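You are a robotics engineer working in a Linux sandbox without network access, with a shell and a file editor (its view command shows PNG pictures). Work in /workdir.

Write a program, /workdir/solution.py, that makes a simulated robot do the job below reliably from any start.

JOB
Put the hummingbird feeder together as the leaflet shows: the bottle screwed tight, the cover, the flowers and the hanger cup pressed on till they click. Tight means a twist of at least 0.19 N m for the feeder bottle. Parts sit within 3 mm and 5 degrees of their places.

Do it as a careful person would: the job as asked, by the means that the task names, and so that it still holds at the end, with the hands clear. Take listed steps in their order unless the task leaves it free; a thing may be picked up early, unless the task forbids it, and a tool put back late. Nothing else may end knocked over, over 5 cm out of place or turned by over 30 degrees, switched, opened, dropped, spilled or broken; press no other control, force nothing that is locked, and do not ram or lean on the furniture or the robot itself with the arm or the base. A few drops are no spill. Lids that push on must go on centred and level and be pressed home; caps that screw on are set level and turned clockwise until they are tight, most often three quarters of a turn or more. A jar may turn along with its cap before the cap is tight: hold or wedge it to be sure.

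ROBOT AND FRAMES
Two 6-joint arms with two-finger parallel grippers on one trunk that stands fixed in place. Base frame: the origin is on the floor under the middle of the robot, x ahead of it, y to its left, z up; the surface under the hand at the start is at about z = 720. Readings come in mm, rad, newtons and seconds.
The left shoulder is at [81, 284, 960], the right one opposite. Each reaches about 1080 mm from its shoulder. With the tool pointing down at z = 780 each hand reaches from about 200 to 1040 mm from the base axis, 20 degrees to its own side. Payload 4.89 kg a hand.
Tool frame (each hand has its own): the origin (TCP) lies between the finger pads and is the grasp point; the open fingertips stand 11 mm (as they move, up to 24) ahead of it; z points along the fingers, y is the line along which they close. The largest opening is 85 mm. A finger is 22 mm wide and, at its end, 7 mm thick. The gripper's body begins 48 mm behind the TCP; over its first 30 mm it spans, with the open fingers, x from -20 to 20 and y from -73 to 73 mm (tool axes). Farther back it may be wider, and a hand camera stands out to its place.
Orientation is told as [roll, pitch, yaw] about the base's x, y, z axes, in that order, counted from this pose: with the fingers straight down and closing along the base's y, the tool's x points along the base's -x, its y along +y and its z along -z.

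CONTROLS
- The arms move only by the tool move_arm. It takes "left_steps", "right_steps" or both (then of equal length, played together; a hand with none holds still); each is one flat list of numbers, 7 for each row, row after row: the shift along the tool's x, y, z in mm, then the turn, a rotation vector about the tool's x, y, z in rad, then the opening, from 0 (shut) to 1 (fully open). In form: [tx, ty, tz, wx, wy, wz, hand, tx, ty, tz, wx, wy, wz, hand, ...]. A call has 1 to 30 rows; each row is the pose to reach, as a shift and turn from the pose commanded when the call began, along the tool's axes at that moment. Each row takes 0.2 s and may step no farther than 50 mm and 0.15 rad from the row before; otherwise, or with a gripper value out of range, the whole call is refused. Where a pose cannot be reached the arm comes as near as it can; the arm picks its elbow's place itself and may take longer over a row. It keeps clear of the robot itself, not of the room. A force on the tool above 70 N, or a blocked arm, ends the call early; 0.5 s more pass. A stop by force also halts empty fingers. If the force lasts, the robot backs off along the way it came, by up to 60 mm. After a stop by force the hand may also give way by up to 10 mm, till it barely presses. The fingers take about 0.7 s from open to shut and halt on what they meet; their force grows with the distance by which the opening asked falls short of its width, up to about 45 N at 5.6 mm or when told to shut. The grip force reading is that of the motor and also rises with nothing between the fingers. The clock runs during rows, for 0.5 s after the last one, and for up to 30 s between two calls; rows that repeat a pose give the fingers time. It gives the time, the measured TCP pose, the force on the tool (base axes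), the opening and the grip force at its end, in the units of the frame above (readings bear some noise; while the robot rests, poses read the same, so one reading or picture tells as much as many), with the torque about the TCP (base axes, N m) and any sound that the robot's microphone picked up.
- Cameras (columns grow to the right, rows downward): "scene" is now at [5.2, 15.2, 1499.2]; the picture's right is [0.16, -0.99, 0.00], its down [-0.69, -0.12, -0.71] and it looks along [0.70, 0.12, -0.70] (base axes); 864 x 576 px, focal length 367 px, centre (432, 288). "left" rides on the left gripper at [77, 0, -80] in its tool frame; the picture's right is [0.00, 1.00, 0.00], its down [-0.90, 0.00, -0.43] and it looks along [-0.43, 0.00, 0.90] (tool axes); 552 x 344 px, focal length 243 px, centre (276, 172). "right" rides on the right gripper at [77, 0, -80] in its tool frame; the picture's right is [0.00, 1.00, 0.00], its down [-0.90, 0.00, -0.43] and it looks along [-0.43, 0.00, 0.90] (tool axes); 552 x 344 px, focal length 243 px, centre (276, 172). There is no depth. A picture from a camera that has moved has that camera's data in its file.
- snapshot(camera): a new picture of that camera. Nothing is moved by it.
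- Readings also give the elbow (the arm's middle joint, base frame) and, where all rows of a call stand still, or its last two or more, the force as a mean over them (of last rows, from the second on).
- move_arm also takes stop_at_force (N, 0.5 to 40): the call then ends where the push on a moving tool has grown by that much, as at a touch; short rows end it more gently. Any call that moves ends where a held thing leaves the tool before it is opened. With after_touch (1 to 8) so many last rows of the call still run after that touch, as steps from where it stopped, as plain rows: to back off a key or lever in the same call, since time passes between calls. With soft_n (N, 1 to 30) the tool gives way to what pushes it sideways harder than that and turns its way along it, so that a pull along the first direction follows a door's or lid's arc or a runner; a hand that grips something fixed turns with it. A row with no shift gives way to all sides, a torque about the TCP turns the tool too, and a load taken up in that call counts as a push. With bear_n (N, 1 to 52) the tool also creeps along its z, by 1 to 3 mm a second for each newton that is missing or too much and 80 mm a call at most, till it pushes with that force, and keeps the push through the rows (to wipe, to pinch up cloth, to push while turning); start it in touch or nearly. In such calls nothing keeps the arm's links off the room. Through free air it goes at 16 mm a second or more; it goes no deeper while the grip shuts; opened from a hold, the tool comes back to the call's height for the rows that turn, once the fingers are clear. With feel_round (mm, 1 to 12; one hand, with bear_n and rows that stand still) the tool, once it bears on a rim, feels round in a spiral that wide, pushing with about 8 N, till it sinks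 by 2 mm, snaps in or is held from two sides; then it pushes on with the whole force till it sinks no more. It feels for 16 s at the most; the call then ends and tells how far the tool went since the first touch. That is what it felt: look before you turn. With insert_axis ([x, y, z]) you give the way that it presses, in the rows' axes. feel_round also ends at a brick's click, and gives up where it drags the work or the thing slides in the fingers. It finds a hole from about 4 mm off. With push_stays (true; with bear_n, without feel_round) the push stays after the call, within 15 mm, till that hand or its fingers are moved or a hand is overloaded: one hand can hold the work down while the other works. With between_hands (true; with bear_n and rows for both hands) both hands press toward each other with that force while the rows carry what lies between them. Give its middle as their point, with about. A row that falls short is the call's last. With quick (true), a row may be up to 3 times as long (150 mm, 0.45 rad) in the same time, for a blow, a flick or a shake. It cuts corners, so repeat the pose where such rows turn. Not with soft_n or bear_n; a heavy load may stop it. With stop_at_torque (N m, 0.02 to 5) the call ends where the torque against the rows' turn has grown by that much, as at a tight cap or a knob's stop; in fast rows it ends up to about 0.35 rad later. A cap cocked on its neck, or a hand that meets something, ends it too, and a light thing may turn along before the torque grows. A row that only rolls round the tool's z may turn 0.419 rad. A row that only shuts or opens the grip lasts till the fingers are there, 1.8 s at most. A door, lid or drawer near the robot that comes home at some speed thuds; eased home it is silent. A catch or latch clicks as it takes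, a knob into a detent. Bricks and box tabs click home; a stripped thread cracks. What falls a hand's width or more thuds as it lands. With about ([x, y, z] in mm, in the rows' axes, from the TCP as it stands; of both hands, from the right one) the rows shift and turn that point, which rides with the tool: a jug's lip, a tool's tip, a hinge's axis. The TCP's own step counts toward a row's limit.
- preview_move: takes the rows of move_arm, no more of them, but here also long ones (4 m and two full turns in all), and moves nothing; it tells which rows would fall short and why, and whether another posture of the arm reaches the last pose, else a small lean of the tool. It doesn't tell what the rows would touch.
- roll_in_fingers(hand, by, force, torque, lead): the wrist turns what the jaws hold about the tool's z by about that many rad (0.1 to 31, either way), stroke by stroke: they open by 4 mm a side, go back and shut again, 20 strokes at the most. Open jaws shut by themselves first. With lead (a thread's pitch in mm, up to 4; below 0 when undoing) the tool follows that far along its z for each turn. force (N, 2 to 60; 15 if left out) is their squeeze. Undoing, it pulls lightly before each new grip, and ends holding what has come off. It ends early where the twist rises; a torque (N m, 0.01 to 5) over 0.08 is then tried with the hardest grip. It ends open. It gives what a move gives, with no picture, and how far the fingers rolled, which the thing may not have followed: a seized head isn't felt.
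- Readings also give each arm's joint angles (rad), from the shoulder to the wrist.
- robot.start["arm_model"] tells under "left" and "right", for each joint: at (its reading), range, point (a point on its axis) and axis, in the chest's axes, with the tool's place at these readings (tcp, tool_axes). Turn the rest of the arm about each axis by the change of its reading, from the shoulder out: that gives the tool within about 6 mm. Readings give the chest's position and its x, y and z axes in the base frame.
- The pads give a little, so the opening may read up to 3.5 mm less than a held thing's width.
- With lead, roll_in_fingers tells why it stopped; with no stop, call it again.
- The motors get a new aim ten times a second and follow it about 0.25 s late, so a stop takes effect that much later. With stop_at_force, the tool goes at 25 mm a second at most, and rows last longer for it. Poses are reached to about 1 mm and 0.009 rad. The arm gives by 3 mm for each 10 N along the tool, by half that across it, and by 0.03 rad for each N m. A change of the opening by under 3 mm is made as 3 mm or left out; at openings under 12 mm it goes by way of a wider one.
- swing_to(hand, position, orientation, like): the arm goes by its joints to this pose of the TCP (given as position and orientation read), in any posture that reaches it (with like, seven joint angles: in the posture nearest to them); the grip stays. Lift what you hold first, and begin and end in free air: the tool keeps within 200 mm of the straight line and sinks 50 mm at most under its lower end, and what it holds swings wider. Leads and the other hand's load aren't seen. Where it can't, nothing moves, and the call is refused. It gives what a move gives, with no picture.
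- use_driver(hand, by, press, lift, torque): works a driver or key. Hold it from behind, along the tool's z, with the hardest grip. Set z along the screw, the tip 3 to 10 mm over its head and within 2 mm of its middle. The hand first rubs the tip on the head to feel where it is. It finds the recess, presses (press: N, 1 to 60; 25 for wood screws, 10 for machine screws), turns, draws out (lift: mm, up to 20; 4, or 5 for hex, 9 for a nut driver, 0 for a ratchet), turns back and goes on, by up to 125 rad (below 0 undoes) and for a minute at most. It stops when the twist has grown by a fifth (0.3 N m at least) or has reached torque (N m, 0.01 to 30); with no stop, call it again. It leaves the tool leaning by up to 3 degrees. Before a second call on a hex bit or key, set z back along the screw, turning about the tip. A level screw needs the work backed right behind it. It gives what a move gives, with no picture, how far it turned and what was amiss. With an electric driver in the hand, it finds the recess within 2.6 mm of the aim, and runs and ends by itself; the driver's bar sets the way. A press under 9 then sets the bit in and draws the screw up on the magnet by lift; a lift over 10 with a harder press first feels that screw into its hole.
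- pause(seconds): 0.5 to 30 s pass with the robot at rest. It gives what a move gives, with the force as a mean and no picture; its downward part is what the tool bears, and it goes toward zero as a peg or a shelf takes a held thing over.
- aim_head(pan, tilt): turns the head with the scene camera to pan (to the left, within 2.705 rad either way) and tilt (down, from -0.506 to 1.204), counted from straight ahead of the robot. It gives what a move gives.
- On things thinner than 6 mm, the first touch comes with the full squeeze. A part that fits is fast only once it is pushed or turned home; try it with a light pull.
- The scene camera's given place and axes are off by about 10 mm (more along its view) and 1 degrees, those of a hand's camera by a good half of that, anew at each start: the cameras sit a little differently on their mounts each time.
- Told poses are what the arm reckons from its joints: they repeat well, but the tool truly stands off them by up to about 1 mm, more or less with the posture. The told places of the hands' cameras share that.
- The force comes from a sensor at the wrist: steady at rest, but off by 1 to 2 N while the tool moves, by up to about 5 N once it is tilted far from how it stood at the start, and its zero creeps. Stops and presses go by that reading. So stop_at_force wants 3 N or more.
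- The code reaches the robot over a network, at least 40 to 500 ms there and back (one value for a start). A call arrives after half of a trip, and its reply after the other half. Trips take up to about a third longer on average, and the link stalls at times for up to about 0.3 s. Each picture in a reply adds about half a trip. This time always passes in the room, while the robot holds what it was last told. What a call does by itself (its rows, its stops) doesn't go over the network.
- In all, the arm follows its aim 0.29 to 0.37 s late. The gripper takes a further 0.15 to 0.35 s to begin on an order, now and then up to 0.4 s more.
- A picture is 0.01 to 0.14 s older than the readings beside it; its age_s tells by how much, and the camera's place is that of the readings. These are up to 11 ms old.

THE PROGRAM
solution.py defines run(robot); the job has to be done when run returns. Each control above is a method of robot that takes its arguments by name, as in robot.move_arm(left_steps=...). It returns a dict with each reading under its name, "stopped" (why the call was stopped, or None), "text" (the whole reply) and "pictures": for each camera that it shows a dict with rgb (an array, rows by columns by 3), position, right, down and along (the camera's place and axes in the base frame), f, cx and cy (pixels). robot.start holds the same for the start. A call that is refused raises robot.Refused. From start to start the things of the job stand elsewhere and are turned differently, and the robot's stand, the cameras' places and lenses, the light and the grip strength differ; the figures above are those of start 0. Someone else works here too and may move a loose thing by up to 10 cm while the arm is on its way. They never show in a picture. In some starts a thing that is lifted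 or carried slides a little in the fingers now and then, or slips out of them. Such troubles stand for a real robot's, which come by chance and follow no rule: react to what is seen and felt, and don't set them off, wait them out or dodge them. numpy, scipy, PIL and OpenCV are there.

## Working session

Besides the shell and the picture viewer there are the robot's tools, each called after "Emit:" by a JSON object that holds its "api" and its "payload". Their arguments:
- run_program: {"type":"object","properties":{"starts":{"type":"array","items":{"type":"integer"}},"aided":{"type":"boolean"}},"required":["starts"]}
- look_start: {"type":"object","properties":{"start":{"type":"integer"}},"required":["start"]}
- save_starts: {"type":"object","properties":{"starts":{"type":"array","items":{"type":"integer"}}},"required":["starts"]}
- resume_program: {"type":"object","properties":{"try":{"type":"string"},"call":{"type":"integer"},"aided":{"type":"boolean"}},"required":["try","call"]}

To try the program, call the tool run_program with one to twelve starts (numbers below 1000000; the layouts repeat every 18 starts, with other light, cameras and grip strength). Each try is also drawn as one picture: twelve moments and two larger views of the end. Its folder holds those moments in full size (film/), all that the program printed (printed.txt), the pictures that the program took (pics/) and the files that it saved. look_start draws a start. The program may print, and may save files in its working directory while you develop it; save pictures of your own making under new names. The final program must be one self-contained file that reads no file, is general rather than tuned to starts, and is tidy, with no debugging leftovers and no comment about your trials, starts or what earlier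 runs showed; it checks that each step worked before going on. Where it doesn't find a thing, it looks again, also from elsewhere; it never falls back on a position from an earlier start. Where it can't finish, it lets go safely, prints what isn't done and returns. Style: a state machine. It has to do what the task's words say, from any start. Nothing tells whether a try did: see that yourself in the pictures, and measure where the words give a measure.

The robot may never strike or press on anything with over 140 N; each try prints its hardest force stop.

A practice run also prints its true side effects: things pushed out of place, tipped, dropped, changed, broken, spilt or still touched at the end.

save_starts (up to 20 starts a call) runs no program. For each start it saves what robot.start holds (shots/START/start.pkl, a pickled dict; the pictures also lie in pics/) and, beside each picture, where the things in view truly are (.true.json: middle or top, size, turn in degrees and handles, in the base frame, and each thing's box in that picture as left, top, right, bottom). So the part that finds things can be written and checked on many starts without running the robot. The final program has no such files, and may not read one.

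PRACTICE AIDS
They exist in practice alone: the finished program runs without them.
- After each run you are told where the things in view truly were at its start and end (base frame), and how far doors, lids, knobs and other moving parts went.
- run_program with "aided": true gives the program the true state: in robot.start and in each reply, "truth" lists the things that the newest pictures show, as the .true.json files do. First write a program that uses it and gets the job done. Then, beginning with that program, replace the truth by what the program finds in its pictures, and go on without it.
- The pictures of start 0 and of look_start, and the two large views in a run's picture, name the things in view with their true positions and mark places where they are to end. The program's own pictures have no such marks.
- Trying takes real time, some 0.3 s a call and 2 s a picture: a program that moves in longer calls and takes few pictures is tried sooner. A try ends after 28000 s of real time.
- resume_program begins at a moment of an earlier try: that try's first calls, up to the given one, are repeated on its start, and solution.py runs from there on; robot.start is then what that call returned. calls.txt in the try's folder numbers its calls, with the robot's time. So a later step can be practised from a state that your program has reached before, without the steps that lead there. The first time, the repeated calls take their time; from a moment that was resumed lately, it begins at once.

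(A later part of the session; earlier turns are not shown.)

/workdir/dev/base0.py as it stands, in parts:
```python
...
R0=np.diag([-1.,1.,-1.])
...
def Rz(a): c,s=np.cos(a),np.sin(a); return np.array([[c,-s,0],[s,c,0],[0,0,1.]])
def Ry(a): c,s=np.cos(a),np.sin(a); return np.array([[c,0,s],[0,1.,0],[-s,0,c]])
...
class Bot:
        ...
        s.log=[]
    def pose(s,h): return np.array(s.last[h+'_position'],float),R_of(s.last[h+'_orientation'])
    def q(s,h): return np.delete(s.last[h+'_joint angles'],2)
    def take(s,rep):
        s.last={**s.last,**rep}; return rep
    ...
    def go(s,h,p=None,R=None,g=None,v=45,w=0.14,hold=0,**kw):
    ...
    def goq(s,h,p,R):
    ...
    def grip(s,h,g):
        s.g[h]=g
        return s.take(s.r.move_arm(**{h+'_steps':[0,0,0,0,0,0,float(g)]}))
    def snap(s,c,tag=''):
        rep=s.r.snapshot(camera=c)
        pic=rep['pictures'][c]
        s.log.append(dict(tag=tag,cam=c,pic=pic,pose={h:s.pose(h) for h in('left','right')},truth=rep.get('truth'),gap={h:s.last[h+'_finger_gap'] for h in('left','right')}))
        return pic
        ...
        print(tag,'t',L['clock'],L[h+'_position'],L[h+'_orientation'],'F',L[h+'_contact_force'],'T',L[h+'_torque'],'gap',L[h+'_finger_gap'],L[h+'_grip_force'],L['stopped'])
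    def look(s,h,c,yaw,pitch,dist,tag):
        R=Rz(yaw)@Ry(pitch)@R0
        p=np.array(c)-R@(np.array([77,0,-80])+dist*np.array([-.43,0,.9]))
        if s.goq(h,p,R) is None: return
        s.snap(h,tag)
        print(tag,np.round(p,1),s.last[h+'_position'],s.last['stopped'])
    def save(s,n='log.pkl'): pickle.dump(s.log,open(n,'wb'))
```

View /tmp/a.png

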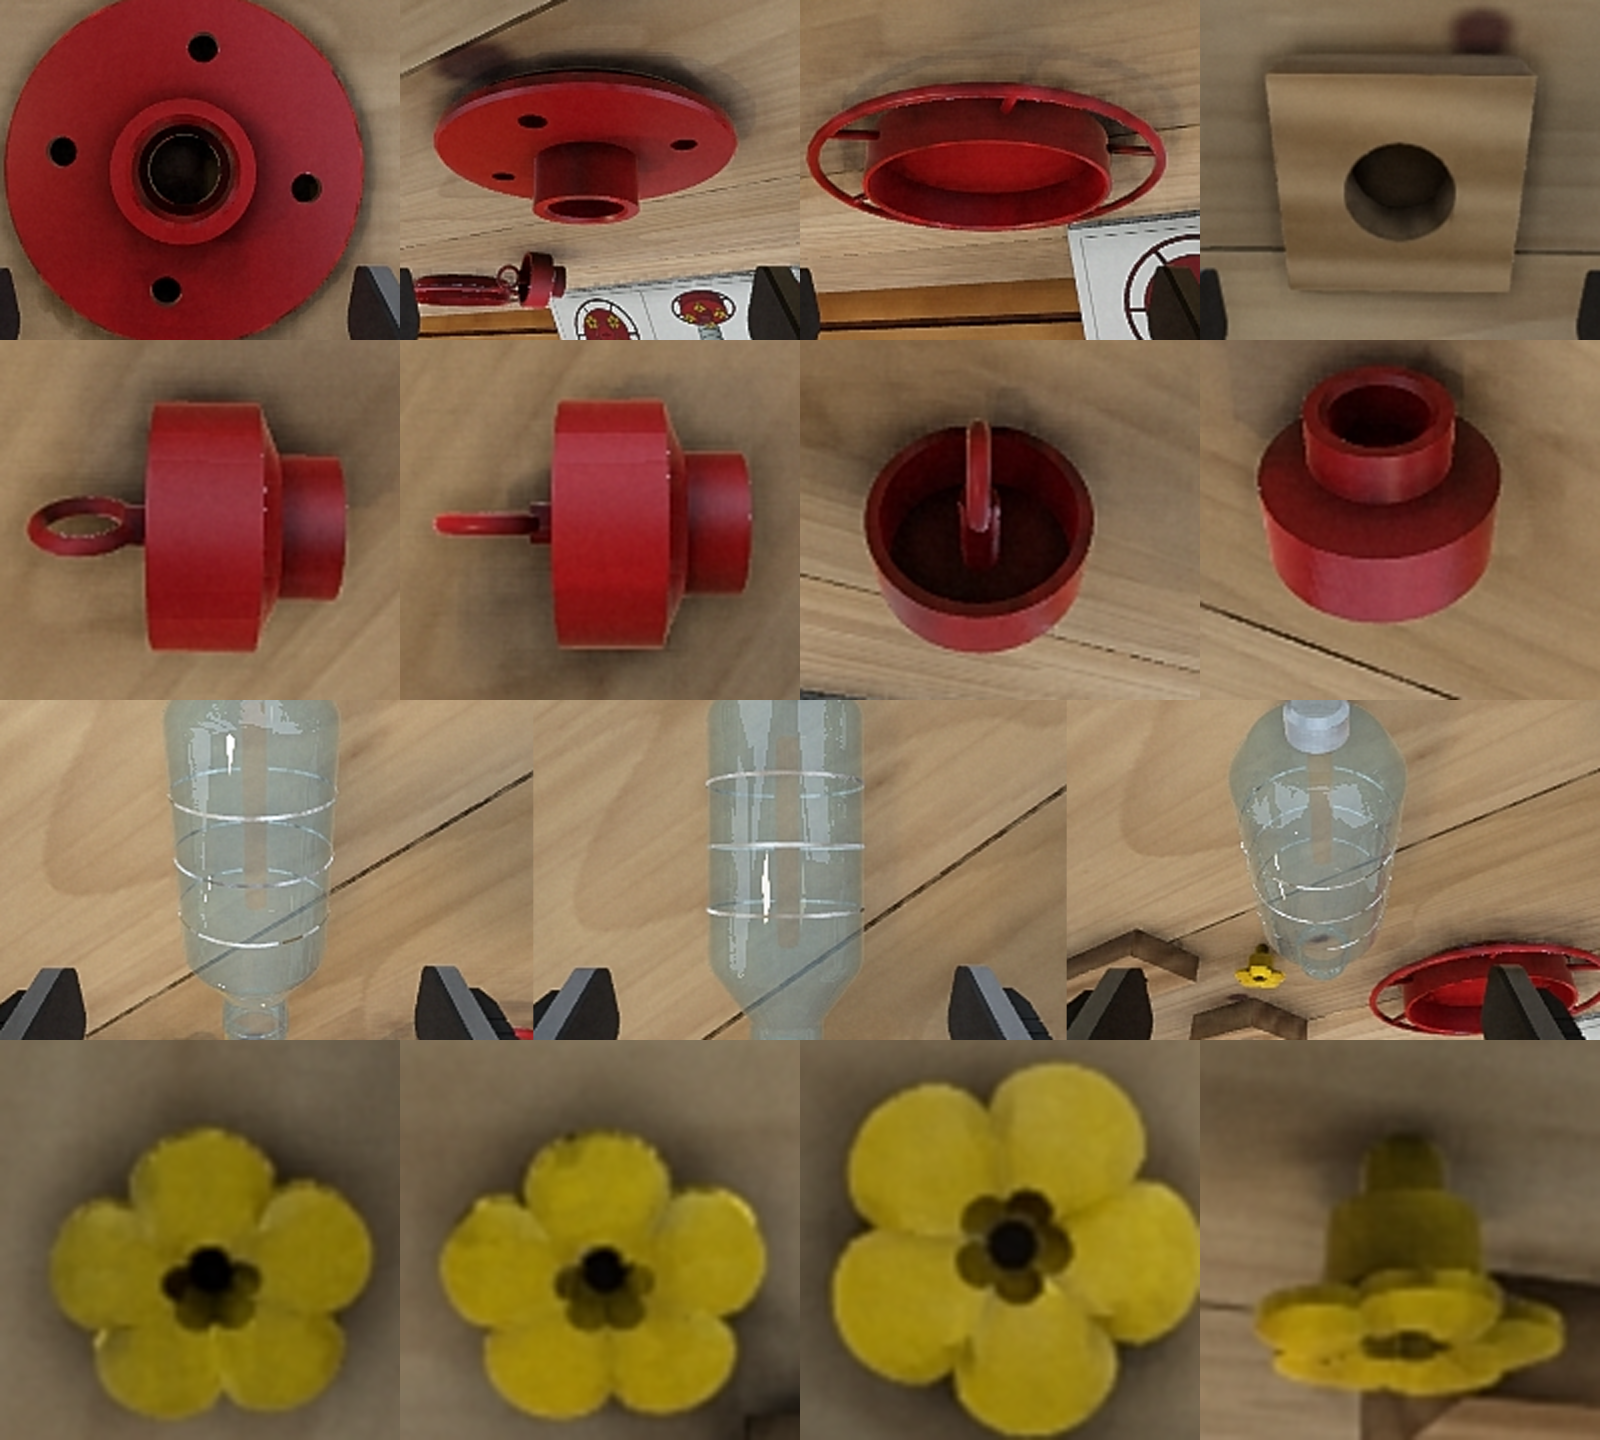

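```bash
cd /workdir; cat > /tmp/col.py <<'E'
import pickle,numpy as np,cv2
from PIL import Image
out=[]
for s in (0,3,5,9,13,15,16,17):
    st=pickle.load(open(f'shots/{s}/start.pkl','rb'))
    row=[]
    for c in ('left','right'):
        im=st['pictures'][c]['rgb']
        f=cv2.GaussianBlur(im.astype('f4'),(0,0),0.8)+6
        a=np.log(f[...,0]/f[...,1]); b=np.log(f[...,2]/f[...,1])
        m=(a>0.02)&(a<0.5)&(b<-0.03)&(f[...,1]>50)
        a0,b0=np.median(a[m]),np.median(b[m])
        print(s,c,np.median(f[m],0),round(float(a0),2),round(float(b0),2),np.percentile(a[m]-a0,[2,98]).round(2),np.percentile(b[m]-b0,[2,98]).round(2))
        v=np.stack([128+(a-a0)*250,128-(b-b0)*250,128+((b-b0)-(a-a0))*250],-1).clip(0,255).astype('u1')
        row+=[im,v]
    out.append(cv2.resize(np.hstack(row),None,fx=.7,fy=.7,interpolation=cv2.INTER_AREA))
Image.fromarray(np.vstack(out[2:])).save('/tmp/a.png')
E
python3 /tmp/col.py
```

```text
0 left [159.42969 136.27228 106.72037] 0.16 -0.24 [-0.05  0.15] [-0.1   0.07]
0 right [147.75586 127.82481  99.26384] 0.14 -0.25 [-0.04  0.28] [-0.49  0.15]
3 left [194.6842  158.04227 113.53916] 0.2 -0.33 [-0.18  0.12] [-0.13  0.25]
3 right [211.50272 165.6435  116.42447] 0.24 -0.35 [-0.19  0.2 ] [-0.14  0.27]
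5 left [197.7268  157.18785 111.95796] 0.22 -0.34 [-0.17  0.16] [-0.15  0.24]
5 right [194.9334  144.31714  98.79965] 0.29 -0.37 [-0.15  0.13] [-0.15  0.22]
9 left [172.83804  125.061966  81.3476  ] 0.32 -0.42 [-0.18  0.1 ] [-0.11  0.26]
9 right [174.81392 127.09295  82.02404] 0.31 -0.43 [-0.21  0.12] [-0.19  0.26]
13 left [184.02014 138.0032   95.44211] 0.28 -0.37 [-0.18  0.11] [-0.14  0.24]
13 right [195.18518  148.11876  103.308205] 0.27 -0.37 [-0.22  0.16] [-0.18  0.28]
15 left [154.10373  118.59289   84.783676] 0.27 -0.34 [-0.18  0.11] [-0.11  0.25]
15 right [171.13913 134.86533  99.25238] 0.24 -0.31 [-0.21  0.21] [-0.45  0.26]
16 left [171.04382 139.7713  112.16229] 0.21 -0.22 [-0.06  0.23] [-0.11  0.1 ]
16 right [160.96606 125.93726  93.86403] 0.25 -0.29 [-0.18  0.16] [-0.14  0.22]
17 left [164.86795 127.98823  85.63702] 0.25 -0.4 [-0.05  0.1 ] [-0.14  0.07]
17 right [164.24309 131.68669  90.68844] 0.23 -0.37 [-0.12  0.22] [-0.14  0.15]
```

View /tmp/a.png

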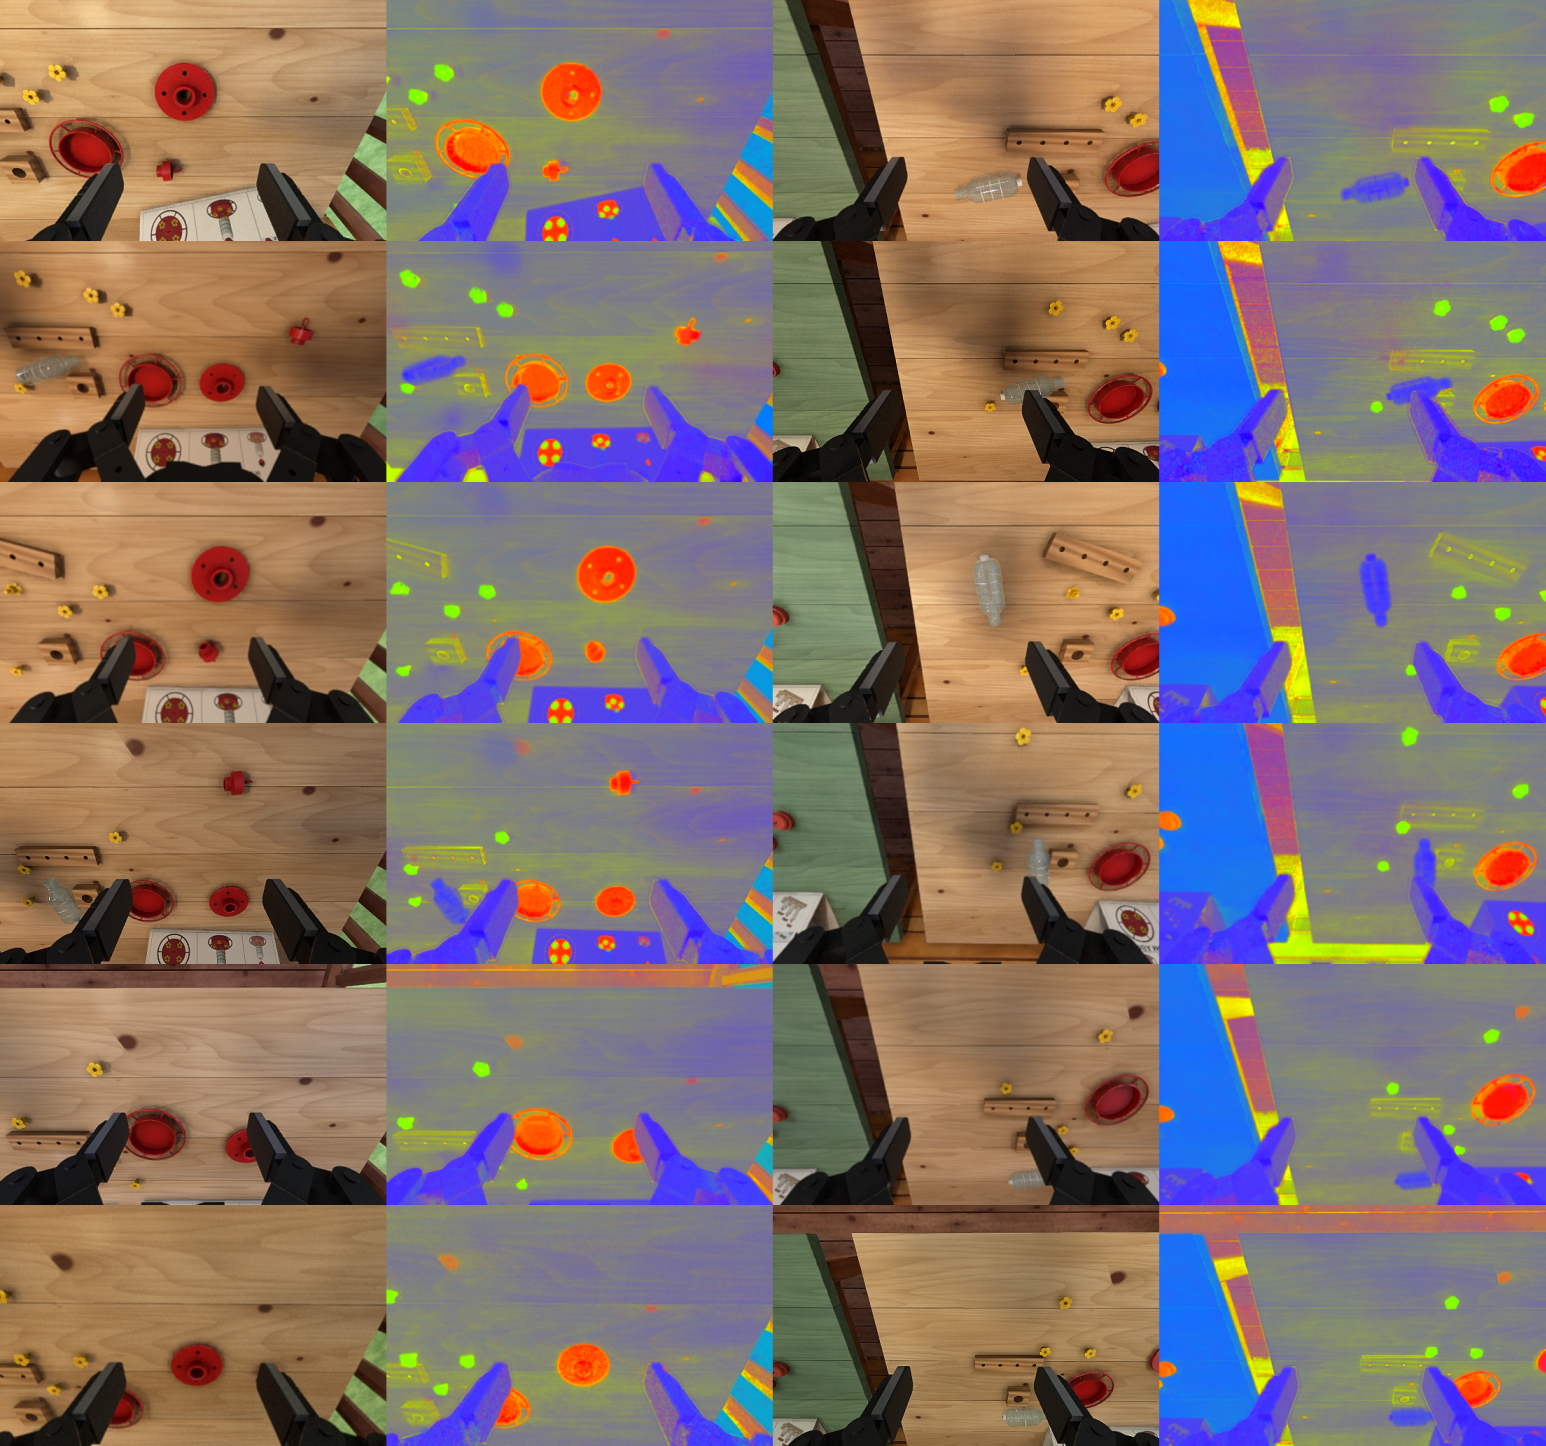

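```bash
cd /workdir; cat > dev/vis0.py <<'E'
import numpy as np, cv2, pickle
from scipy.spatial.transform import Rotation as Rot
from scipy.optimize import least_squares
from PIL import Image
def rot(v): return Rot.from_rotvec(v).as_matrix()
def circle(r,z,x=0,y=0,n=64):
    a=np.arange(n)*2*np.pi/n
    return np.stack([x+r*np.cos(a),y+r*np.sin(a),np.full(n,float(z))],1)
def lathe(*rz,x=0,y=0,n=64): return np.vstack([circle(r,z,x,y,n) for r,z in rz])
class View:
    def __init__(s,pic,corr=np.zeros(6)):
        s.rgb=pic['rgb']; s.f=pic['f']; s.c=np.array([pic['cx'],pic['cy']])-0.5
        s.p0=np.array(pic['position']); A=np.stack([pic['right'],pic['down'],pic['along']],1)
        u,_,vt=np.linalg.svd(A); s.A0=u@vt; s.set(corr)
        s.im=s.rgb.astype('f4')
        f=cv2.GaussianBlur(s.im,(0,0),0.7)+6
        a=np.log(f[...,0]/f[...,1]); b=np.log(f[...,2]/f[...,1])
        m=(a>0.08)&(a<0.45)&(b<-0.12)&(b>-0.6)&(f[...,1]>50)
        s.a=a-np.median(a[m]); s.b=b-np.median(b[m]); s.v=f.max(2)/np.median(f[...,0][m])
    def set(s,corr):
        s.p=s.p0+s.A0@corr[:3]; s.A=s.A0@rot(corr[3:6])
    def proj(s,P):
        Q=(P-s.p)@s.A
        return s.c+s.f*Q[...,:2]/Q[...,2:]
    def mask(s,k):
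        if k=='red': return s.a>0.5
        if k=='yellow': return (s.b<-0.33)&(s.a<0.12)
        if k=='clear': return (s.b-s.a>0.22)&(s.v>0.35)
        if k=='black': return (s.b-s.a>0.22)
def sample(im,xy):
    return cv2.remap(im,xy[...,0].astype('f4'),xy[...,1].astype('f4'),cv2.INTER_LINEAR,borderMode=cv2.BORDER_REPLICATE)
def edge_points(v,m,w=2.5,dark=True):
    cs,_=cv2.findContours(m.astype('u1'),cv2.RETR_EXTERNAL,cv2.CHAIN_APPROX_NONE)
    x=np.vstack([c[:,0] for c in cs]).astype(float)
    g=cv2.GaussianBlur(m.astype('f4'),(0,0),1.5)
    n=-np.stack([sample(cv2.Sobel(g,-1,1,0),x[None])[0],sample(cv2.Sobel(g,-1,0,1),x[None])[0]],1)
    n/=np.linalg.norm(n,axis=1,keepdims=True)+1e-9
    x=x+0.5*n
    t=np.linspace(-w,w,11)
    for _ in range(2):
        pr=sample(v.im,x[:,None]+t[None,:,None]*n[:,None])
        fg,bg=pr[:,:2].mean(1),pr[:,-2:].mean(1); d=fg-bg
        al=(((pr-bg[:,None])*d[:,None]).sum(2)/((d*d).sum(1)[:,None]+1e-6)).clip(0,1)
        x=x+n*((al.mean(1)-0.5)*11*(t[1]-t[0]))[:,None]
    H,W=m.shape
    ok=(x[:,0]>3)&(x[:,1]>3)&(x[:,0]<W-4)&(x[:,1]<H-4)
    if dark:
        o=(x+3*n)[None]
        ok&=~((sample(v.b-v.a,o)[0]>0.2)&(sample(v.v,o)[0]<0.6))
    return x[ok]
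def sdist(v,prims,x):
    out=[]
    for P in prims:
        uv=v.proj(P); h=uv[cv2.convexHull(uv.astype('f4'),returnPoints=False)[:,0]]
        e=np.roll(h,-1,0)-h; n=np.stack([e[:,1],-e[:,0]],1); n/=np.linalg.norm(n,axis=1,keepdims=True)+1e-12
        out.append((x@n.T-(n*h).sum(1)).max(1))
    return np.min(out,0)
def blob(m,uv):
    n,lab,st,cen=cv2.connectedComponentsWithStats(m.astype('u1'))
    ys,xs=np.nonzero(m); k=np.argmin((xs-uv[0])**2+(ys-uv[1])**2)
    return lab==lab[ys[k],xs[k]]
def draw(v,prims,pts=None,s=3,box=None):
    im=cv2.resize(v.rgb,None,fx=s,fy=s,interpolation=cv2.INTER_CUBIC)
    for P in prims:
        uv=(v.proj(P)+.5)*s-.5
        cv2.polylines(im,[(cv2.convexHull(uv.astype('f4'))*16).astype('i4')],True,(0,255,255),1,cv2.LINE_AA,4)
    if pts is not None:
        for p in ((pts+.5)*s-.5).round().astype(int): im[p[1],p[0]]=(0,0,255)
    if box: 
        x,y,w,h=box; im=im[int(y*s):int((y+h)*s),int(x*s):int((x+w)*s)]
    return im
E
cat > /tmp/m1.py <<'E'
import sys; sys.path.insert(0,'/workdir/dev')
from vis0 import *
L=pickle.load(open('/workdir/runs/003_start0/log.pkl','rb'))
V=[View(l['pic']) for l in L]
c0=np.array([624,499,720.])
idx=range(9)
pts={};holes={}
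for i in idx:
    v=V[i]; m=blob(v.mask('red'),v.proj(c0+[30,0,8])); pts[i]=edge_points(v,m)
    cs,_=cv2.findContours(m.astype('u1'),cv2.RETR_EXTERNAL,cv2.CHAIN_APPROX_NONE)
    full=cv2.drawContours(np.zeros(m.shape,'u1'),cs,-1,1,-1)
    r=cv2.GaussianBlur(v.im[...,0],(0,0),.7); bg=cv2.medianBlur(v.rgb[...,0],31)
    d=(r<0.55*bg)&(cv2.erode(full,np.ones((5,5)))>0)
    n,lab,st,cen=cv2.connectedComponentsWithStats(d.astype('u1'))
    H=[]
    for k in range(1,n):
        if 15<st[k,4]<300:
            H.append(edge_points(v,lab==k,w=2,dark=False))
    holes[i]=np.vstack(H)
def model(p):
    x,y,yaw,R,z0,z1,rc,zc,rh,Rh=p[:10]
    c=np.array([x,y,720])
    return [lathe((R,z0),(R,z1))+c,lathe((rc,z1),(rc,zc))+c],[circle(rh,z1,Rh*np.cos(yaw+k*np.pi/2),Rh*np.sin(yaw+k*np.pi/2),32)+c for k in range(4)]
def res(p):
    o=[];a,b=model(p)
    for i in idx:
        V[i].set(p[10:16]); V[i].f=243.3+p[16]
        o+= [sdist(V[i],a,pts[i]),sdist(V[i],b,holes[i])]
    o.append([(p[7]-32.7)*10,p[16]*0.3])
    return np.concatenate(o)
p=np.array([624,499,np.radians(126+45),59,6,9,18,33,4,40,0,0,0,0,0,0,0])
for fs in (5,1,.3): 
    r=least_squares(res,p,loss='cauchy',f_scale=fs,x_scale=[1,1,.02]+[1]*10+[.005]*3+[1],diff_step=None); p=r.x
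print(p.round(3),np.degrees(p[2]),np.median(abs(r.fun)))
a,b=model(p)
for i in idx: print(i,np.median(abs(sdist(V[i],a,pts[i]))).round(2),np.median(abs(sdist(V[i],b,holes[i]))).round(2),np.median(sdist(V[i],a,pts[i])).round(2))
Image.fromarray(np.hstack([draw(V[i],a+b,np.vstack([pts[i],holes[i]]),box=(176,72,200,200)) for i in (2,8)])).save('/tmp/a.png')
np.save('/tmp/corrL.npy',p[10:])
E
time python3 /tmp/m1.py
```

```text
[ 6.23521e+02  4.98945e+02  2.98800e+00  6.31230e+01  7.64200e+00
  1.26310e+01  2.20180e+01  3.47610e+01  5.02800e+00  4.34290e+01
  3.51600e+00 -3.45700e+00 -9.39500e+00 -1.80000e-02  9.00000e-03
  4.00000e-03 -1.24690e+01] 171.19348098238086 0.25090973953930984
0 0.27 0.75 -0.22
1 0.25 0.32 -0.13
2 0.15 0.51 -0.11
3 0.21 0.4 0.04
4 0.28 0.69 0.03
5 0.17 0.2 0.08
6 0.2 0.24 0.05
7 0.23 0.35 0.18
8 0.31 13.44 -0.18
real	0m2.954s
user	0m4.294s
sys	0m0.266s
```

View /tmp/a.png

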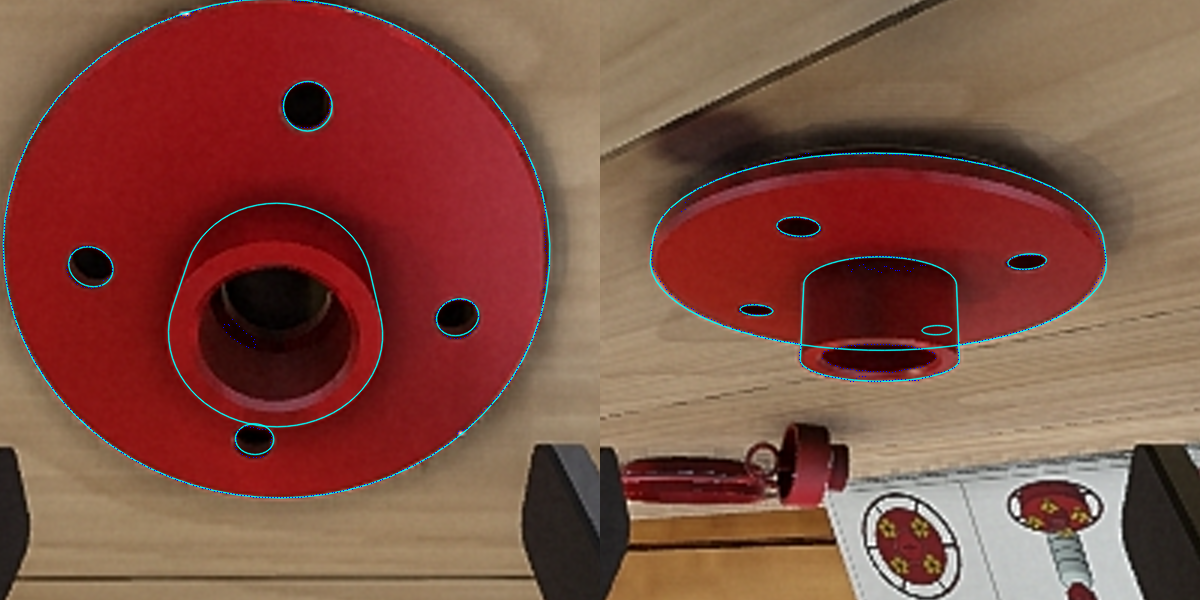

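```bash
cd /workdir; python3 - <<'E'
s=open('/tmp/m1.py').read()
s=s.replace("o.append([(p[7]-32.7)*10,p[16]*0.3])\n    return np.concatenate(o)","return np.concatenate(o)")
s=s[:s.index("p=np.array([624")]
s=s.replace("holes[i]=np.vstack(H)","holes[i]=np.vstack([h for h in H if np.linalg.norm(h.mean(0)-v.proj(c0+[0,0,22]))>4500/np.linalg.norm(v.p-c0)])")
s+='''
p0=np.array([624,499,np.radians(126+45),59,6,9,20,33,4.5,40,0,0,0,0,0,0,0])
for fixed in ([3,16],[3],[16]):
  free=[k for k in range(17) if k not in fixed]
  p=p0.copy()
  def f(z):
    q=p.copy(); q[free]=z; return res(q)
  for fs in (5,1,.3): 
    r=least_squares(f,p[free],loss='cauchy',f_scale=fs,x_scale=np.array([1,1,.02]+[1]*10+[.005]*3+[1])[free]); p[free]=r.x
  np.set_printoptions(suppress=True,linewidth=200)
  print(p.round(3),np.degrees(p[2]),np.median(abs(r.fun)),r.cost)
  a,b=model(p)
  print([(float(np.median(abs(sdist(V[i],a,pts[i]))).round(2)),float(np.median(abs(sdist(V[i],b,holes[i]))).round(2))) for i in idx])
  if fixed==[3,16]: np.save('/tmp/corrL.npy',p[10:])
'''
open('/tmp/m1b.py','w').write(s)
E
python3 /tmp/m1b.py; python3 -c "
import pickle,numpy as np
np.set_printoptions(suppress=True,linewidth=200,precision=3)
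for s in range(0,18,2):
    st=pickle.load(open(f'shots/{s}/start.pkl','rb'))
    for h in ('left','right'):
        p=st['pictures'][h]; print(h[0],p['position']-np.array(st[h+'_position']),p['along'],p['f'],p['rgb'].shape,end=' | ')
    print()
"
```

```text
[623.521 498.966   2.99   59.      7.695  12.063  20.604  33.497   4.594  40.508   3.276  -3.163  -6.213  -0.017   0.008   0.002   0.   ] 171.33191586592054 0.2562123030285761 250.38361796701696
[(0.34, 0.46), (0.32, 0.34), (0.17, 0.48), (0.2, 0.34), (0.26, 0.44), (0.25, 0.12), (0.32, 0.15), (0.18, 0.24), (0.25, 0.98)]
[623.522 498.965   2.99   59.      7.732  11.866  20.561  33.42    4.584  40.46    3.367  -3.061  -7.581  -0.017   0.008   0.002   2.34 ] 171.29047099781317 0.2439553883422363 246.53551844570208
[(0.32, 0.51), (0.32, 0.38), (0.17, 0.46), (0.21, 0.42), (0.26, 0.48), (0.16, 0.13), (0.2, 0.14), (0.18, 0.22), (0.29, 1.23)]
[623.522 498.96    2.989  59.86    7.73   11.962  20.848  33.677   4.654  41.063   3.449  -3.081  -8.518  -0.017   0.008   0.003   0.   ] 171.26236992711222 0.2387714579040221 241.07419754268216
[(0.31, 0.47), (0.3, 0.35), (0.15, 0.48), (0.21, 0.38), (0.27, 0.45), (0.16, 0.16), (0.18, 0.13), (0.19, 0.22), (0.27, 1.06)]
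l [-77.6  -0.1  80.2] [ 0.431  0.002 -0.902] 243.3 (344, 552, 3) | r [-76.9  -0.7  78.3] [ 0.431  0.001 -0.902] 243.3 (344, 552, 3) | 
l [-77.    0.6  80.3] [ 0.428 -0.    -0.904] 243.3 (344, 552, 3) | r [-77.1  -0.2  79.1] [ 0.428  0.    -0.904] 243.3 (344, 552, 3) | 
l [-77.2  -0.9  80.4] [ 0.428 -0.    -0.904] 243.3 (344, 552, 3) | r [-76.2   0.1  78.1] [ 0.43  -0.002 -0.903] 243.3 (344, 552, 3) | 
l [-78.    0.   80.5] [ 0.431 -0.001 -0.902] 243.3 (344, 552, 3) | r [-76.8  -0.7  78.3] [ 0.43   0.001 -0.903] 243.3 (344, 552, 3) | 
l [-76.6  -0.3  80.3] [ 0.43  -0.002 -0.903] 243.3 (344, 552, 3) | r [-76.6   0.3  78.7] [ 0.432 -0.001 -0.902] 243.3 (344, 552, 3) | 
l [-76.8   0.7  80.2] [ 0.431 -0.001 -0.902] 243.3 (344, 552, 3) | r [-77.6   0.5  78.4] [ 0.431 -0.003 -0.902] 243.3 (344, 552, 3) | 
l [-77.6   0.4  80.3] [ 0.43  -0.002 -0.903] 243.3 (344, 552, 3) | r [-77.3  -0.6  78.7] [ 0.432 -0.    -0.902] 243.3 (344, 552, 3) | 
l [-76.5   0.4  80.4] [ 0.43   0.001 -0.903] 243.3 (344, 552, 3) | r [-77.6   0.4  77.7] [ 0.43   0.001 -0.903] 243.3 (344, 552, 3) | 
l [-77.1   0.1  80.2] [ 0.431 -0.001 -0.902] 243.3 (344, 552, 3) | r [-76.5  -0.5  78.8] [ 0.432 -0.001 -0.902] 243.3 (344, 552, 3) | 
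```

```bash
cd /workdir; python3 -c "
import pickle,numpy as np
from scipy.spatial.transform import Rotation as Rot
np.set_printoptions(suppress=True,linewidth=200,precision=2)
L=pickle.load(open('runs/003_start0/log.pkl','rb'))
for l in L[:22:2]+L[27:]:
    p,R=l['pose'][l['cam']]; c=l['pic']
    A=np.stack([c['right'],c['down'],c['along']],1)
    print(l['cam'],p,R.T@(c['position']-p),Rot.from_matrix(R.T@A).as_rotvec()*1000)
"
python3 - <<'E'
s=open('/tmp/m1b.py').read()
s=s.replace("for fixed in ([3,16],[3],[16]):","for fixed in ([3],):")
s+='''
import vis0
def proj(s,P):
    Q=(P-s.p)@s.A; u=Q[...,:2]/Q[...,2:]
    return s.c+s.f*u*(1+K[0]*(u*u).sum(-1,keepdims=True))
View.proj=proj
K=[0]
def f2(z):
    q=z[:17].copy(); q[3]=59; K[0]=z[17]
    o=[];a,b=model(q)
    for i in idx:
        V[i].set(q[10:16]); V[i].f=243.3+q[16]; d=z[18+3*i:21+3*i]; V[i].p=V[i].p+d
        o+= [sdist(V[i],a,pts[i]),sdist(V[i],b,holes[i])]
    o.append(z[18:]*1.0)
    return np.concatenate(o)
r=least_squares(f2,np.r_[p,np.zeros(28)],loss='cauchy',f_scale=.3,x_scale='jac')
print(r.x[:18].round(3),np.median(abs(r.fun)),r.cost); print(r.x[18:].reshape(-1,3).round(2))
'''
open('/tmp/m1c.py','w').write(s)
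E
python3 /tmp/m1c.py
```

```text
left [614.1 493.2 790.6] [ 75.74  -0.4  -80.55] [-346.15 -348.9  1541.75]
left [636.8 499.5 791.6] [ 77.62  -0.21 -80.27] [-349.95 -348.43 1543.43]
left [613.7 504.7 790.9] [ 76.35   0.71 -80.4 ] [-347.88 -352.03 1545.15]
left [657.8 499.4 890.8] [ 77.23  -0.47 -79.94] [-350.4  -346.79 1542.55]
left [569.9 536.4 799.2] [ 76.52  -0.63 -80.81] [-350.4  -346.48 1543.59]
left [818.9 283.9 773.6] [ 77.46  -0.82 -80.47] [-348.92 -347.8  1542.38]
left [788.3 330.4 796.1] [ 76.73  -0.76 -80.55] [-348.46 -347.1  1542.81]
left [682.3 128.6 820.4] [ 76.74  -0.75 -80.61] [-348.18 -347.29 1541.54]
left [687.1 133.8 821.1] [ 77.47   0.41 -80.56] [-349.05 -349.86 1544.42]
left [704.6 159.4 812.9] [ 77.4    0.39 -80.28] [-349.94 -350.01 1542.81]
left [884.5 127.8 824.2] [ 77.9   -0.16 -80.04] [-351.44 -348.69 1543.3 ]
right [ 677.9 -254.9  764.6] [ 76.3   -0.29 -77.92] [-349.82 -346.43 1541.83]
right [ 695.7 -232.1  764.1] [ 76.7   -0.37 -78.  ] [-350.91 -348.74 1544.34]
right [ 677.6 -209.   765.3] [ 77.76  -0.29 -78.  ] [-351.04 -350.45 1543.85]
right [ 702.9 -215.8  735.8] [ 76.34  -0.73 -77.94] [-351.6  -348.3  1542.07]
right [ 669.5 -232.9  771.6] [ 78.3   -0.68 -78.65] [-350.77 -347.8  1543.95]
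right [871.5 -70.  786.5] [ 76.8   -0.71 -78.7 ] [-353.04 -346.75 1542.51]
[623.522 498.965   2.99   59.      7.732  11.866  20.561  33.42    4.584  40.46    3.367  -3.061  -7.581  -0.017   0.008   0.002   2.34 ] 171.29047099781317 0.2439553883422363 246.53551844570208
[(0.32, 0.51), (0.32, 0.38), (0.17, 0.46), (0.21, 0.42), (0.26, 0.48), (0.16, 0.13), (0.2, 0.14), (0.18, 0.22), (0.29, 1.23)]
[   623.485    498.98       2.99  -33548.176      8.418     13.193     20.69      34.043      4.755     40.464      2.773     -3.319      6.61      -0.019      0.012      0.002    -19.68      -0.053] 0.19439442570794085 204.62479699366574
[[  0.13  -0.15   0.41]
 [ -0.03  -0.06   0.18]
 [ -0.15   0.16   0.2 ]
 [ -0.09   0.01  -0.05]
 [  0.05   0.18  -0.04]
 [  0.1    0.09  -4.6 ]
 [ -0.12  -0.42 -10.08]
 [  0.03   0.06  -0.33]
 [  1.38  -0.84  -0.28]]
```

```bash
cd /workdir; cat > /tmp/m2.py <<'E'
import sys; sys.path.insert(0,'/workdir/dev')
from vis0 import *
np.set_printoptions(suppress=True,linewidth=200,precision=2)
L=pickle.load(open('/workdir/runs/003_start0/log.pkl','rb'))
cl=np.load('/tmp/corrL.npy')[:6]
V=[View(l['pic'],cl if l['cam']=='left' else np.zeros(6)) for l in L]
def Rax(yaw,tilt): return rot([0,0,yaw])@rot([0,tilt,0])
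def fit(name,idx,k,c0,model,p,extra=None,w=2.5):
    pts={i:edge_points(V[i],blob(cv2.morphologyEx(V[i].mask(k).astype('u1'),cv2.MORPH_CLOSE,np.ones((3,3))),V[i].proj(np.array(c0))),w=w,dark=k!='clear') for i in idx}
    def res(p):
        o=[]
        for i in idx:
            if extra: extra(V[i],p)
            o.append(sdist(V[i],model(p),pts[i]))
        return np.concatenate(o+[(p-p00)*0.02])
    p=np.array(p,float); p00=p.copy()
    for fs in (4,1,.3):
        r=least_squares(res,p,loss='cauchy',f_scale=fs,x_scale='jac',max_nfev=60); p=r.x
    print(name,p,np.median(abs(r.fun)))
    return [draw(V[i],model(p),pts[i],s=2,box=(176,72,200,200) if k!='clear' else (126,22,300,300)) if k!='yellow' else draw(V[i],model(p),pts[i],s=5,box=(236,132,80,80)) for i in idx]
def cup(p):
    x,y,z,yaw,tilt,rs,z1,z2,z3,R,zl,rl,sp=p
    A=Rax(yaw,tilt)@rot([0,0,sp]); c=np.array([x,y,z])
    loop=np.vstack([circle(rl-1.5,0)[:,[0,2,1]]+[0,d,zl] for d in(-1.5,1.5)]+[circle(rl,0)[:,[0,2,1]]+[0,0,zl]])
    return [P@A.T+c for P in [lathe((rs,0),(rs,z1)),lathe((rs,z1),(R,z2),(R,z3)),lathe((3,z3),(3,z3+3)),loop]]
a=fit('cup',range(9,14),'red',[800,313,744],cup,[824,329,744,np.radians(-146),np.radians(92),15,12,16,37,24,50,9,0])
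def bottle(p):
    x,y,z,yaw,rn,z1,z2,z3,z4,R,rt,rk,z5=p
    A=Rax(yaw,np.pi/2); c=np.array([x,y,z])
    return [P@A.T+c for P in [lathe((rn,0),(rn,z1)),lathe((rn,z1),(R,z2),(R,z3),(rt,z4)),lathe((rk,z4),(rk,z5))]]
b=fit('bottle',range(14,20),'clear',[685,131,748],bottle,[731,196,748,np.radians(-125),13,20,42,135,148,28,18,10,160],w=3)
def dish(p):
    x,y,R,zr,t,rb,zb=p; c=np.array([x,y,720])
    return [lathe(*[(R+t*np.cos(a),zr+t*np.sin(a)) for a in np.linspace(-1.57,1.57,7)])+c,lathe((rb,0),(rb,zb))+c]
c=fit('dish',[20,21],'red',[889,127,733],dish,[889,127,81,10,2.5,57,26])
def flower(p):
    x,y,yaw,rp,Rp,zp,rb,zb,rs=p[:9]; c=np.array([x,y,720])
    return [lathe((rp,zp),(rp,24),x=Rp*np.cos(yaw+k*2*np.pi/5),y=Rp*np.sin(yaw+k*2*np.pi/5),n=24)+c for k in range(5)]+[lathe((rb,zb),(rb,zp))+c,lathe((rs,0),(rs,zb))+c]
V2=lambda v,p: v.set(p[9:15])
d=fit('flower',range(27,32),'yellow',[672,-232,742],flower,[672,-232,np.radians(130),6.5,9,22,8,10,4,0,0,0,0,0,0],V2,w=2)
rs=lambda l:[cv2.resize(i,(400,400)) for i in l]
Image.fromarray(np.vstack([np.hstack(rs(a[:4])),np.hstack(rs([b[0],b[3],b[4],b[5]])),np.hstack(rs(c+[d[0],d[4]]))])).save('/tmp/a.png')
E
time python3 /tmp/m2.py
```

```text
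cup [824.18 330.03 745.44  -2.55   1.61  13.7   12.59  14.81  33.51  23.62  47.45  10.63  -0.04] 0.22496857189133834
bottle [731.04 196.28 747.93  -2.18 -46.25  54.74  51.99 134.69 148.    28.    18.    10.   160.  ] 22.829783815333855
dish [888.96 126.74  79.36  18.47   2.37  56.05  26.  ] 0.1839729014990752
flower [ 672.25 -232.42    1.92    7.36    8.92   21.26    8.26    8.66    4.04    0.5    -4.14   -7.58   -0.04   -0.01    0.02] 0.18346075599308165
real	0m6.794s
user	0m11.408s
sys	0m0.280s
```

View /tmp/a.png

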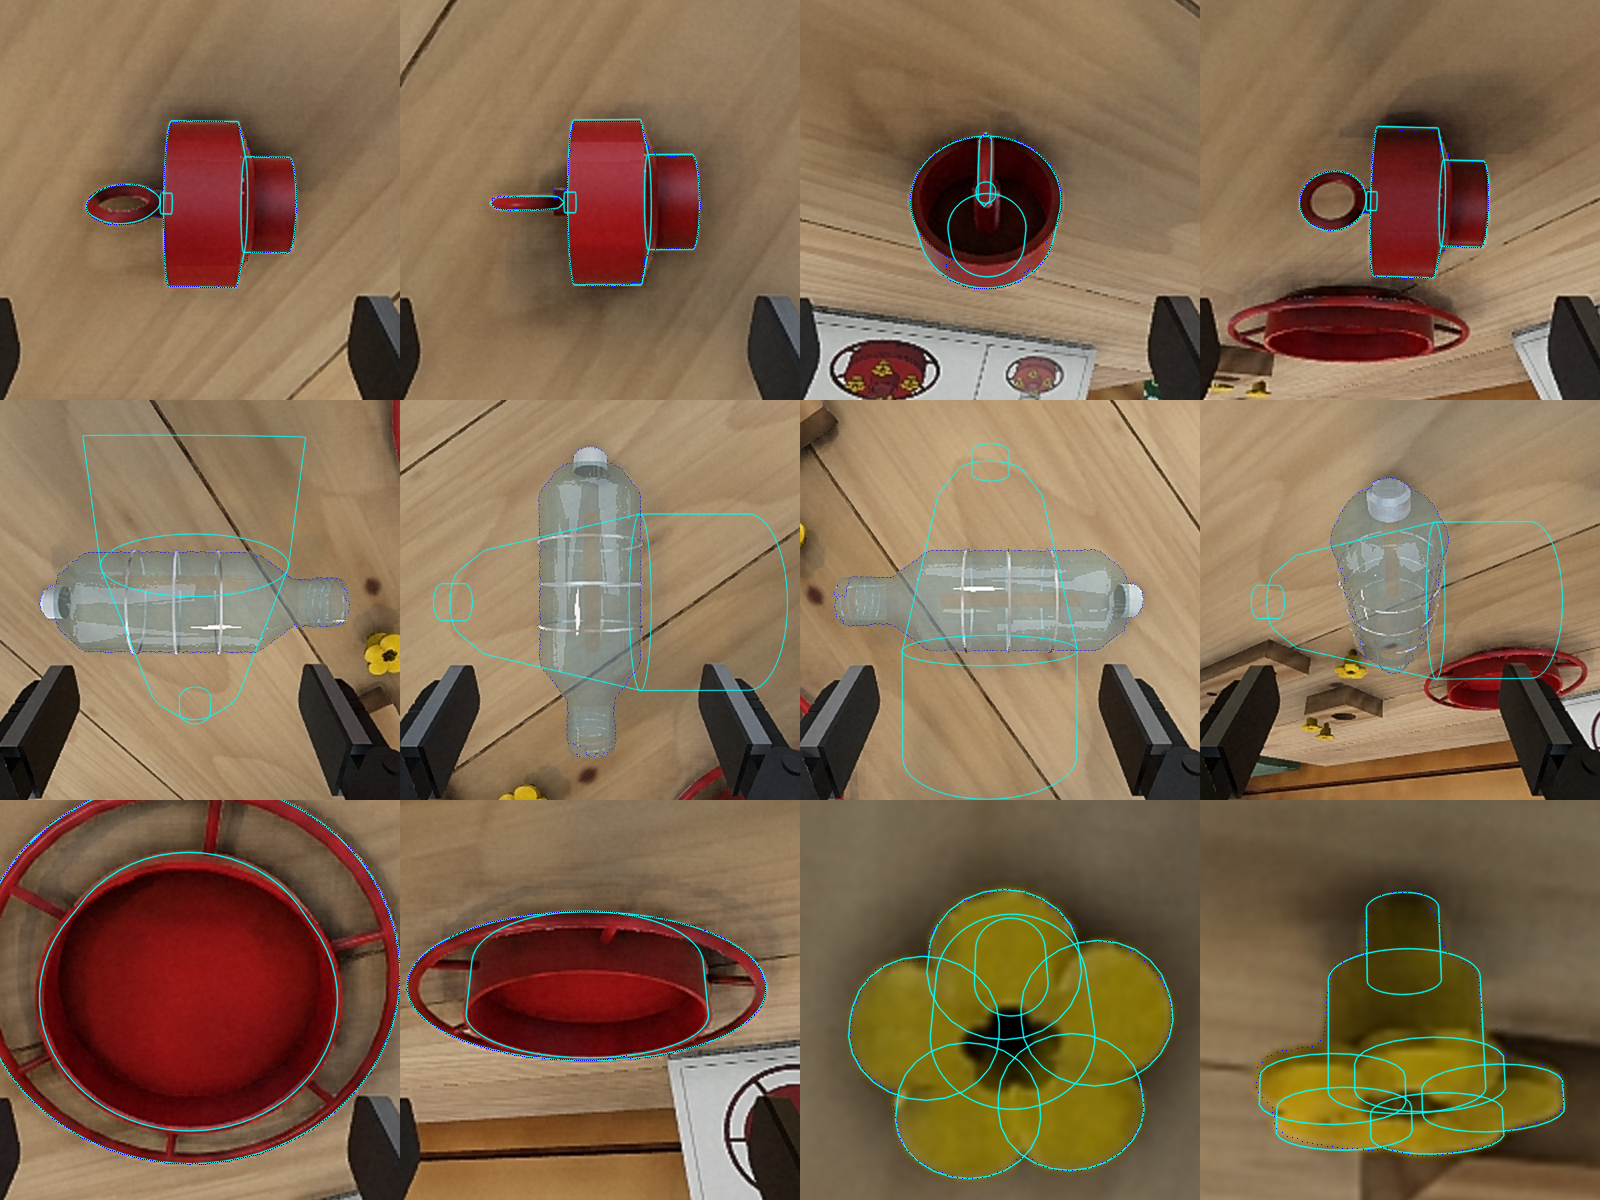

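```bash
cd /workdir; sed -i 's/\[731,196,748,np.radians(-125),13,20,42,135,148,28,18,10,160\]/[750.5,85,748,np.radians(145),13,25,48,135,148,28,18,10,160]/' /tmp/m2.py; python3 /tmp/m2.py | grep bottle
python3 - <<'E'
s=open('/workdir/dev/base0.py').read()
s=s.replace("rep=s.r.snapshot(camera=c)\n","rep=s.take(s.r.snapshot(camera=c))\n")
s=s.replace("        s.snap(h,tag)\n        print(tag,np.round(p,1),s.last[h+'_position'],s.last['stopped'])","        a=s.last[h+'_position']; s.take(s.r.pause(seconds=1)); s.snap(h,tag)\n        print(tag,np.round(p,1),a,s.last[h+'_position'],s.last['stopped'])")
s=s.replace("def look(s,h,c,yaw,pitch,dist,tag):\n        R=Rz(yaw)@Ry(pitch)@R0\n        p=np.array(c)-R@(np.array([77,0,-80])+dist*np.array([-.43,0,.9]))","def look(s,h,c,yaw,pitch,dist,tag,u=0,v=0):\n        R=Rz(yaw)@Ry(pitch)@R0\n        p=np.array(c)-R@(np.array([77,0,-80])+dist*(np.array([-.43,u,.9])+v*np.array([-.9,0,-.43])))")
open('/workdir/dev/base0.py','w').write(s)
E
cat dev/base0.py > solution.py; cat >> solution.py <<'E'
def run(robot):
    b=Bot(robot)
    b.goq('left',np.array([600,450,900.]),Rz(1)@R0)
    b.st('left')
    for k in range(4):
        b.take(robot.pause(seconds=.5)); b.st('left')
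    for k in range(3):
        b.take(robot.move_arm(left_steps=[0,0,0,0,0,0,1])); b.st('left','zero')
    for k in range(4):
        b.take(robot.move_arm(left_steps=[.5,0,0,0,0,0,1])); b.st('left','half')
    c=[624,499,736]
    for yaw in (-2.0,-1,0,1,2.0):
        b.look('left',c,yaw,0,150,'cover')
    for u,v in [(0,0),(.7,-.35),(-.7,-.35),(0,-.45),(.75,0),(0,.35)]:
        b.look('left',c,0,0,240,'cover',u,v)
    b.look('left',c,0,0,380,'cover')
    b.look('left',c,0,0.5,170,'cover')
    b.look('left',c,0,-.5,170,'cover')
    b.goq('left',np.array([520,350,850.]),R0)
    for g in (1,.6,.3,0):
        b.grip('left',g); b.snap('left','fingers')
    b.go('left',[520,350,760])
    b.go('left',[520,350,725],v=5,stop_at_force=4); b.st('left','touch')
    b.take(robot.pause(seconds=.5)); b.st('left')
    b.take(robot.move_arm(left_steps=[0,0,0,0,0,0,0])); b.st('left','zero')
    for k in range(4):
        b.take(robot.move_arm(left_steps=[0,0,1,0,0,0,0])); b.st('left','push')
    for k in range(7):
        b.take(robot.move_arm(left_steps=[0,0,-1,0,0,0,0])); b.st('left','back')
    b.go('left',[520,350,800])
    b.save()
E
```

```text
bottle [748.71  86.39 748.46   2.53  12.93  25.23  45.03 133.68 145.25  26.83  19.11   8.9  156.48] 0.38876841133936324
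```

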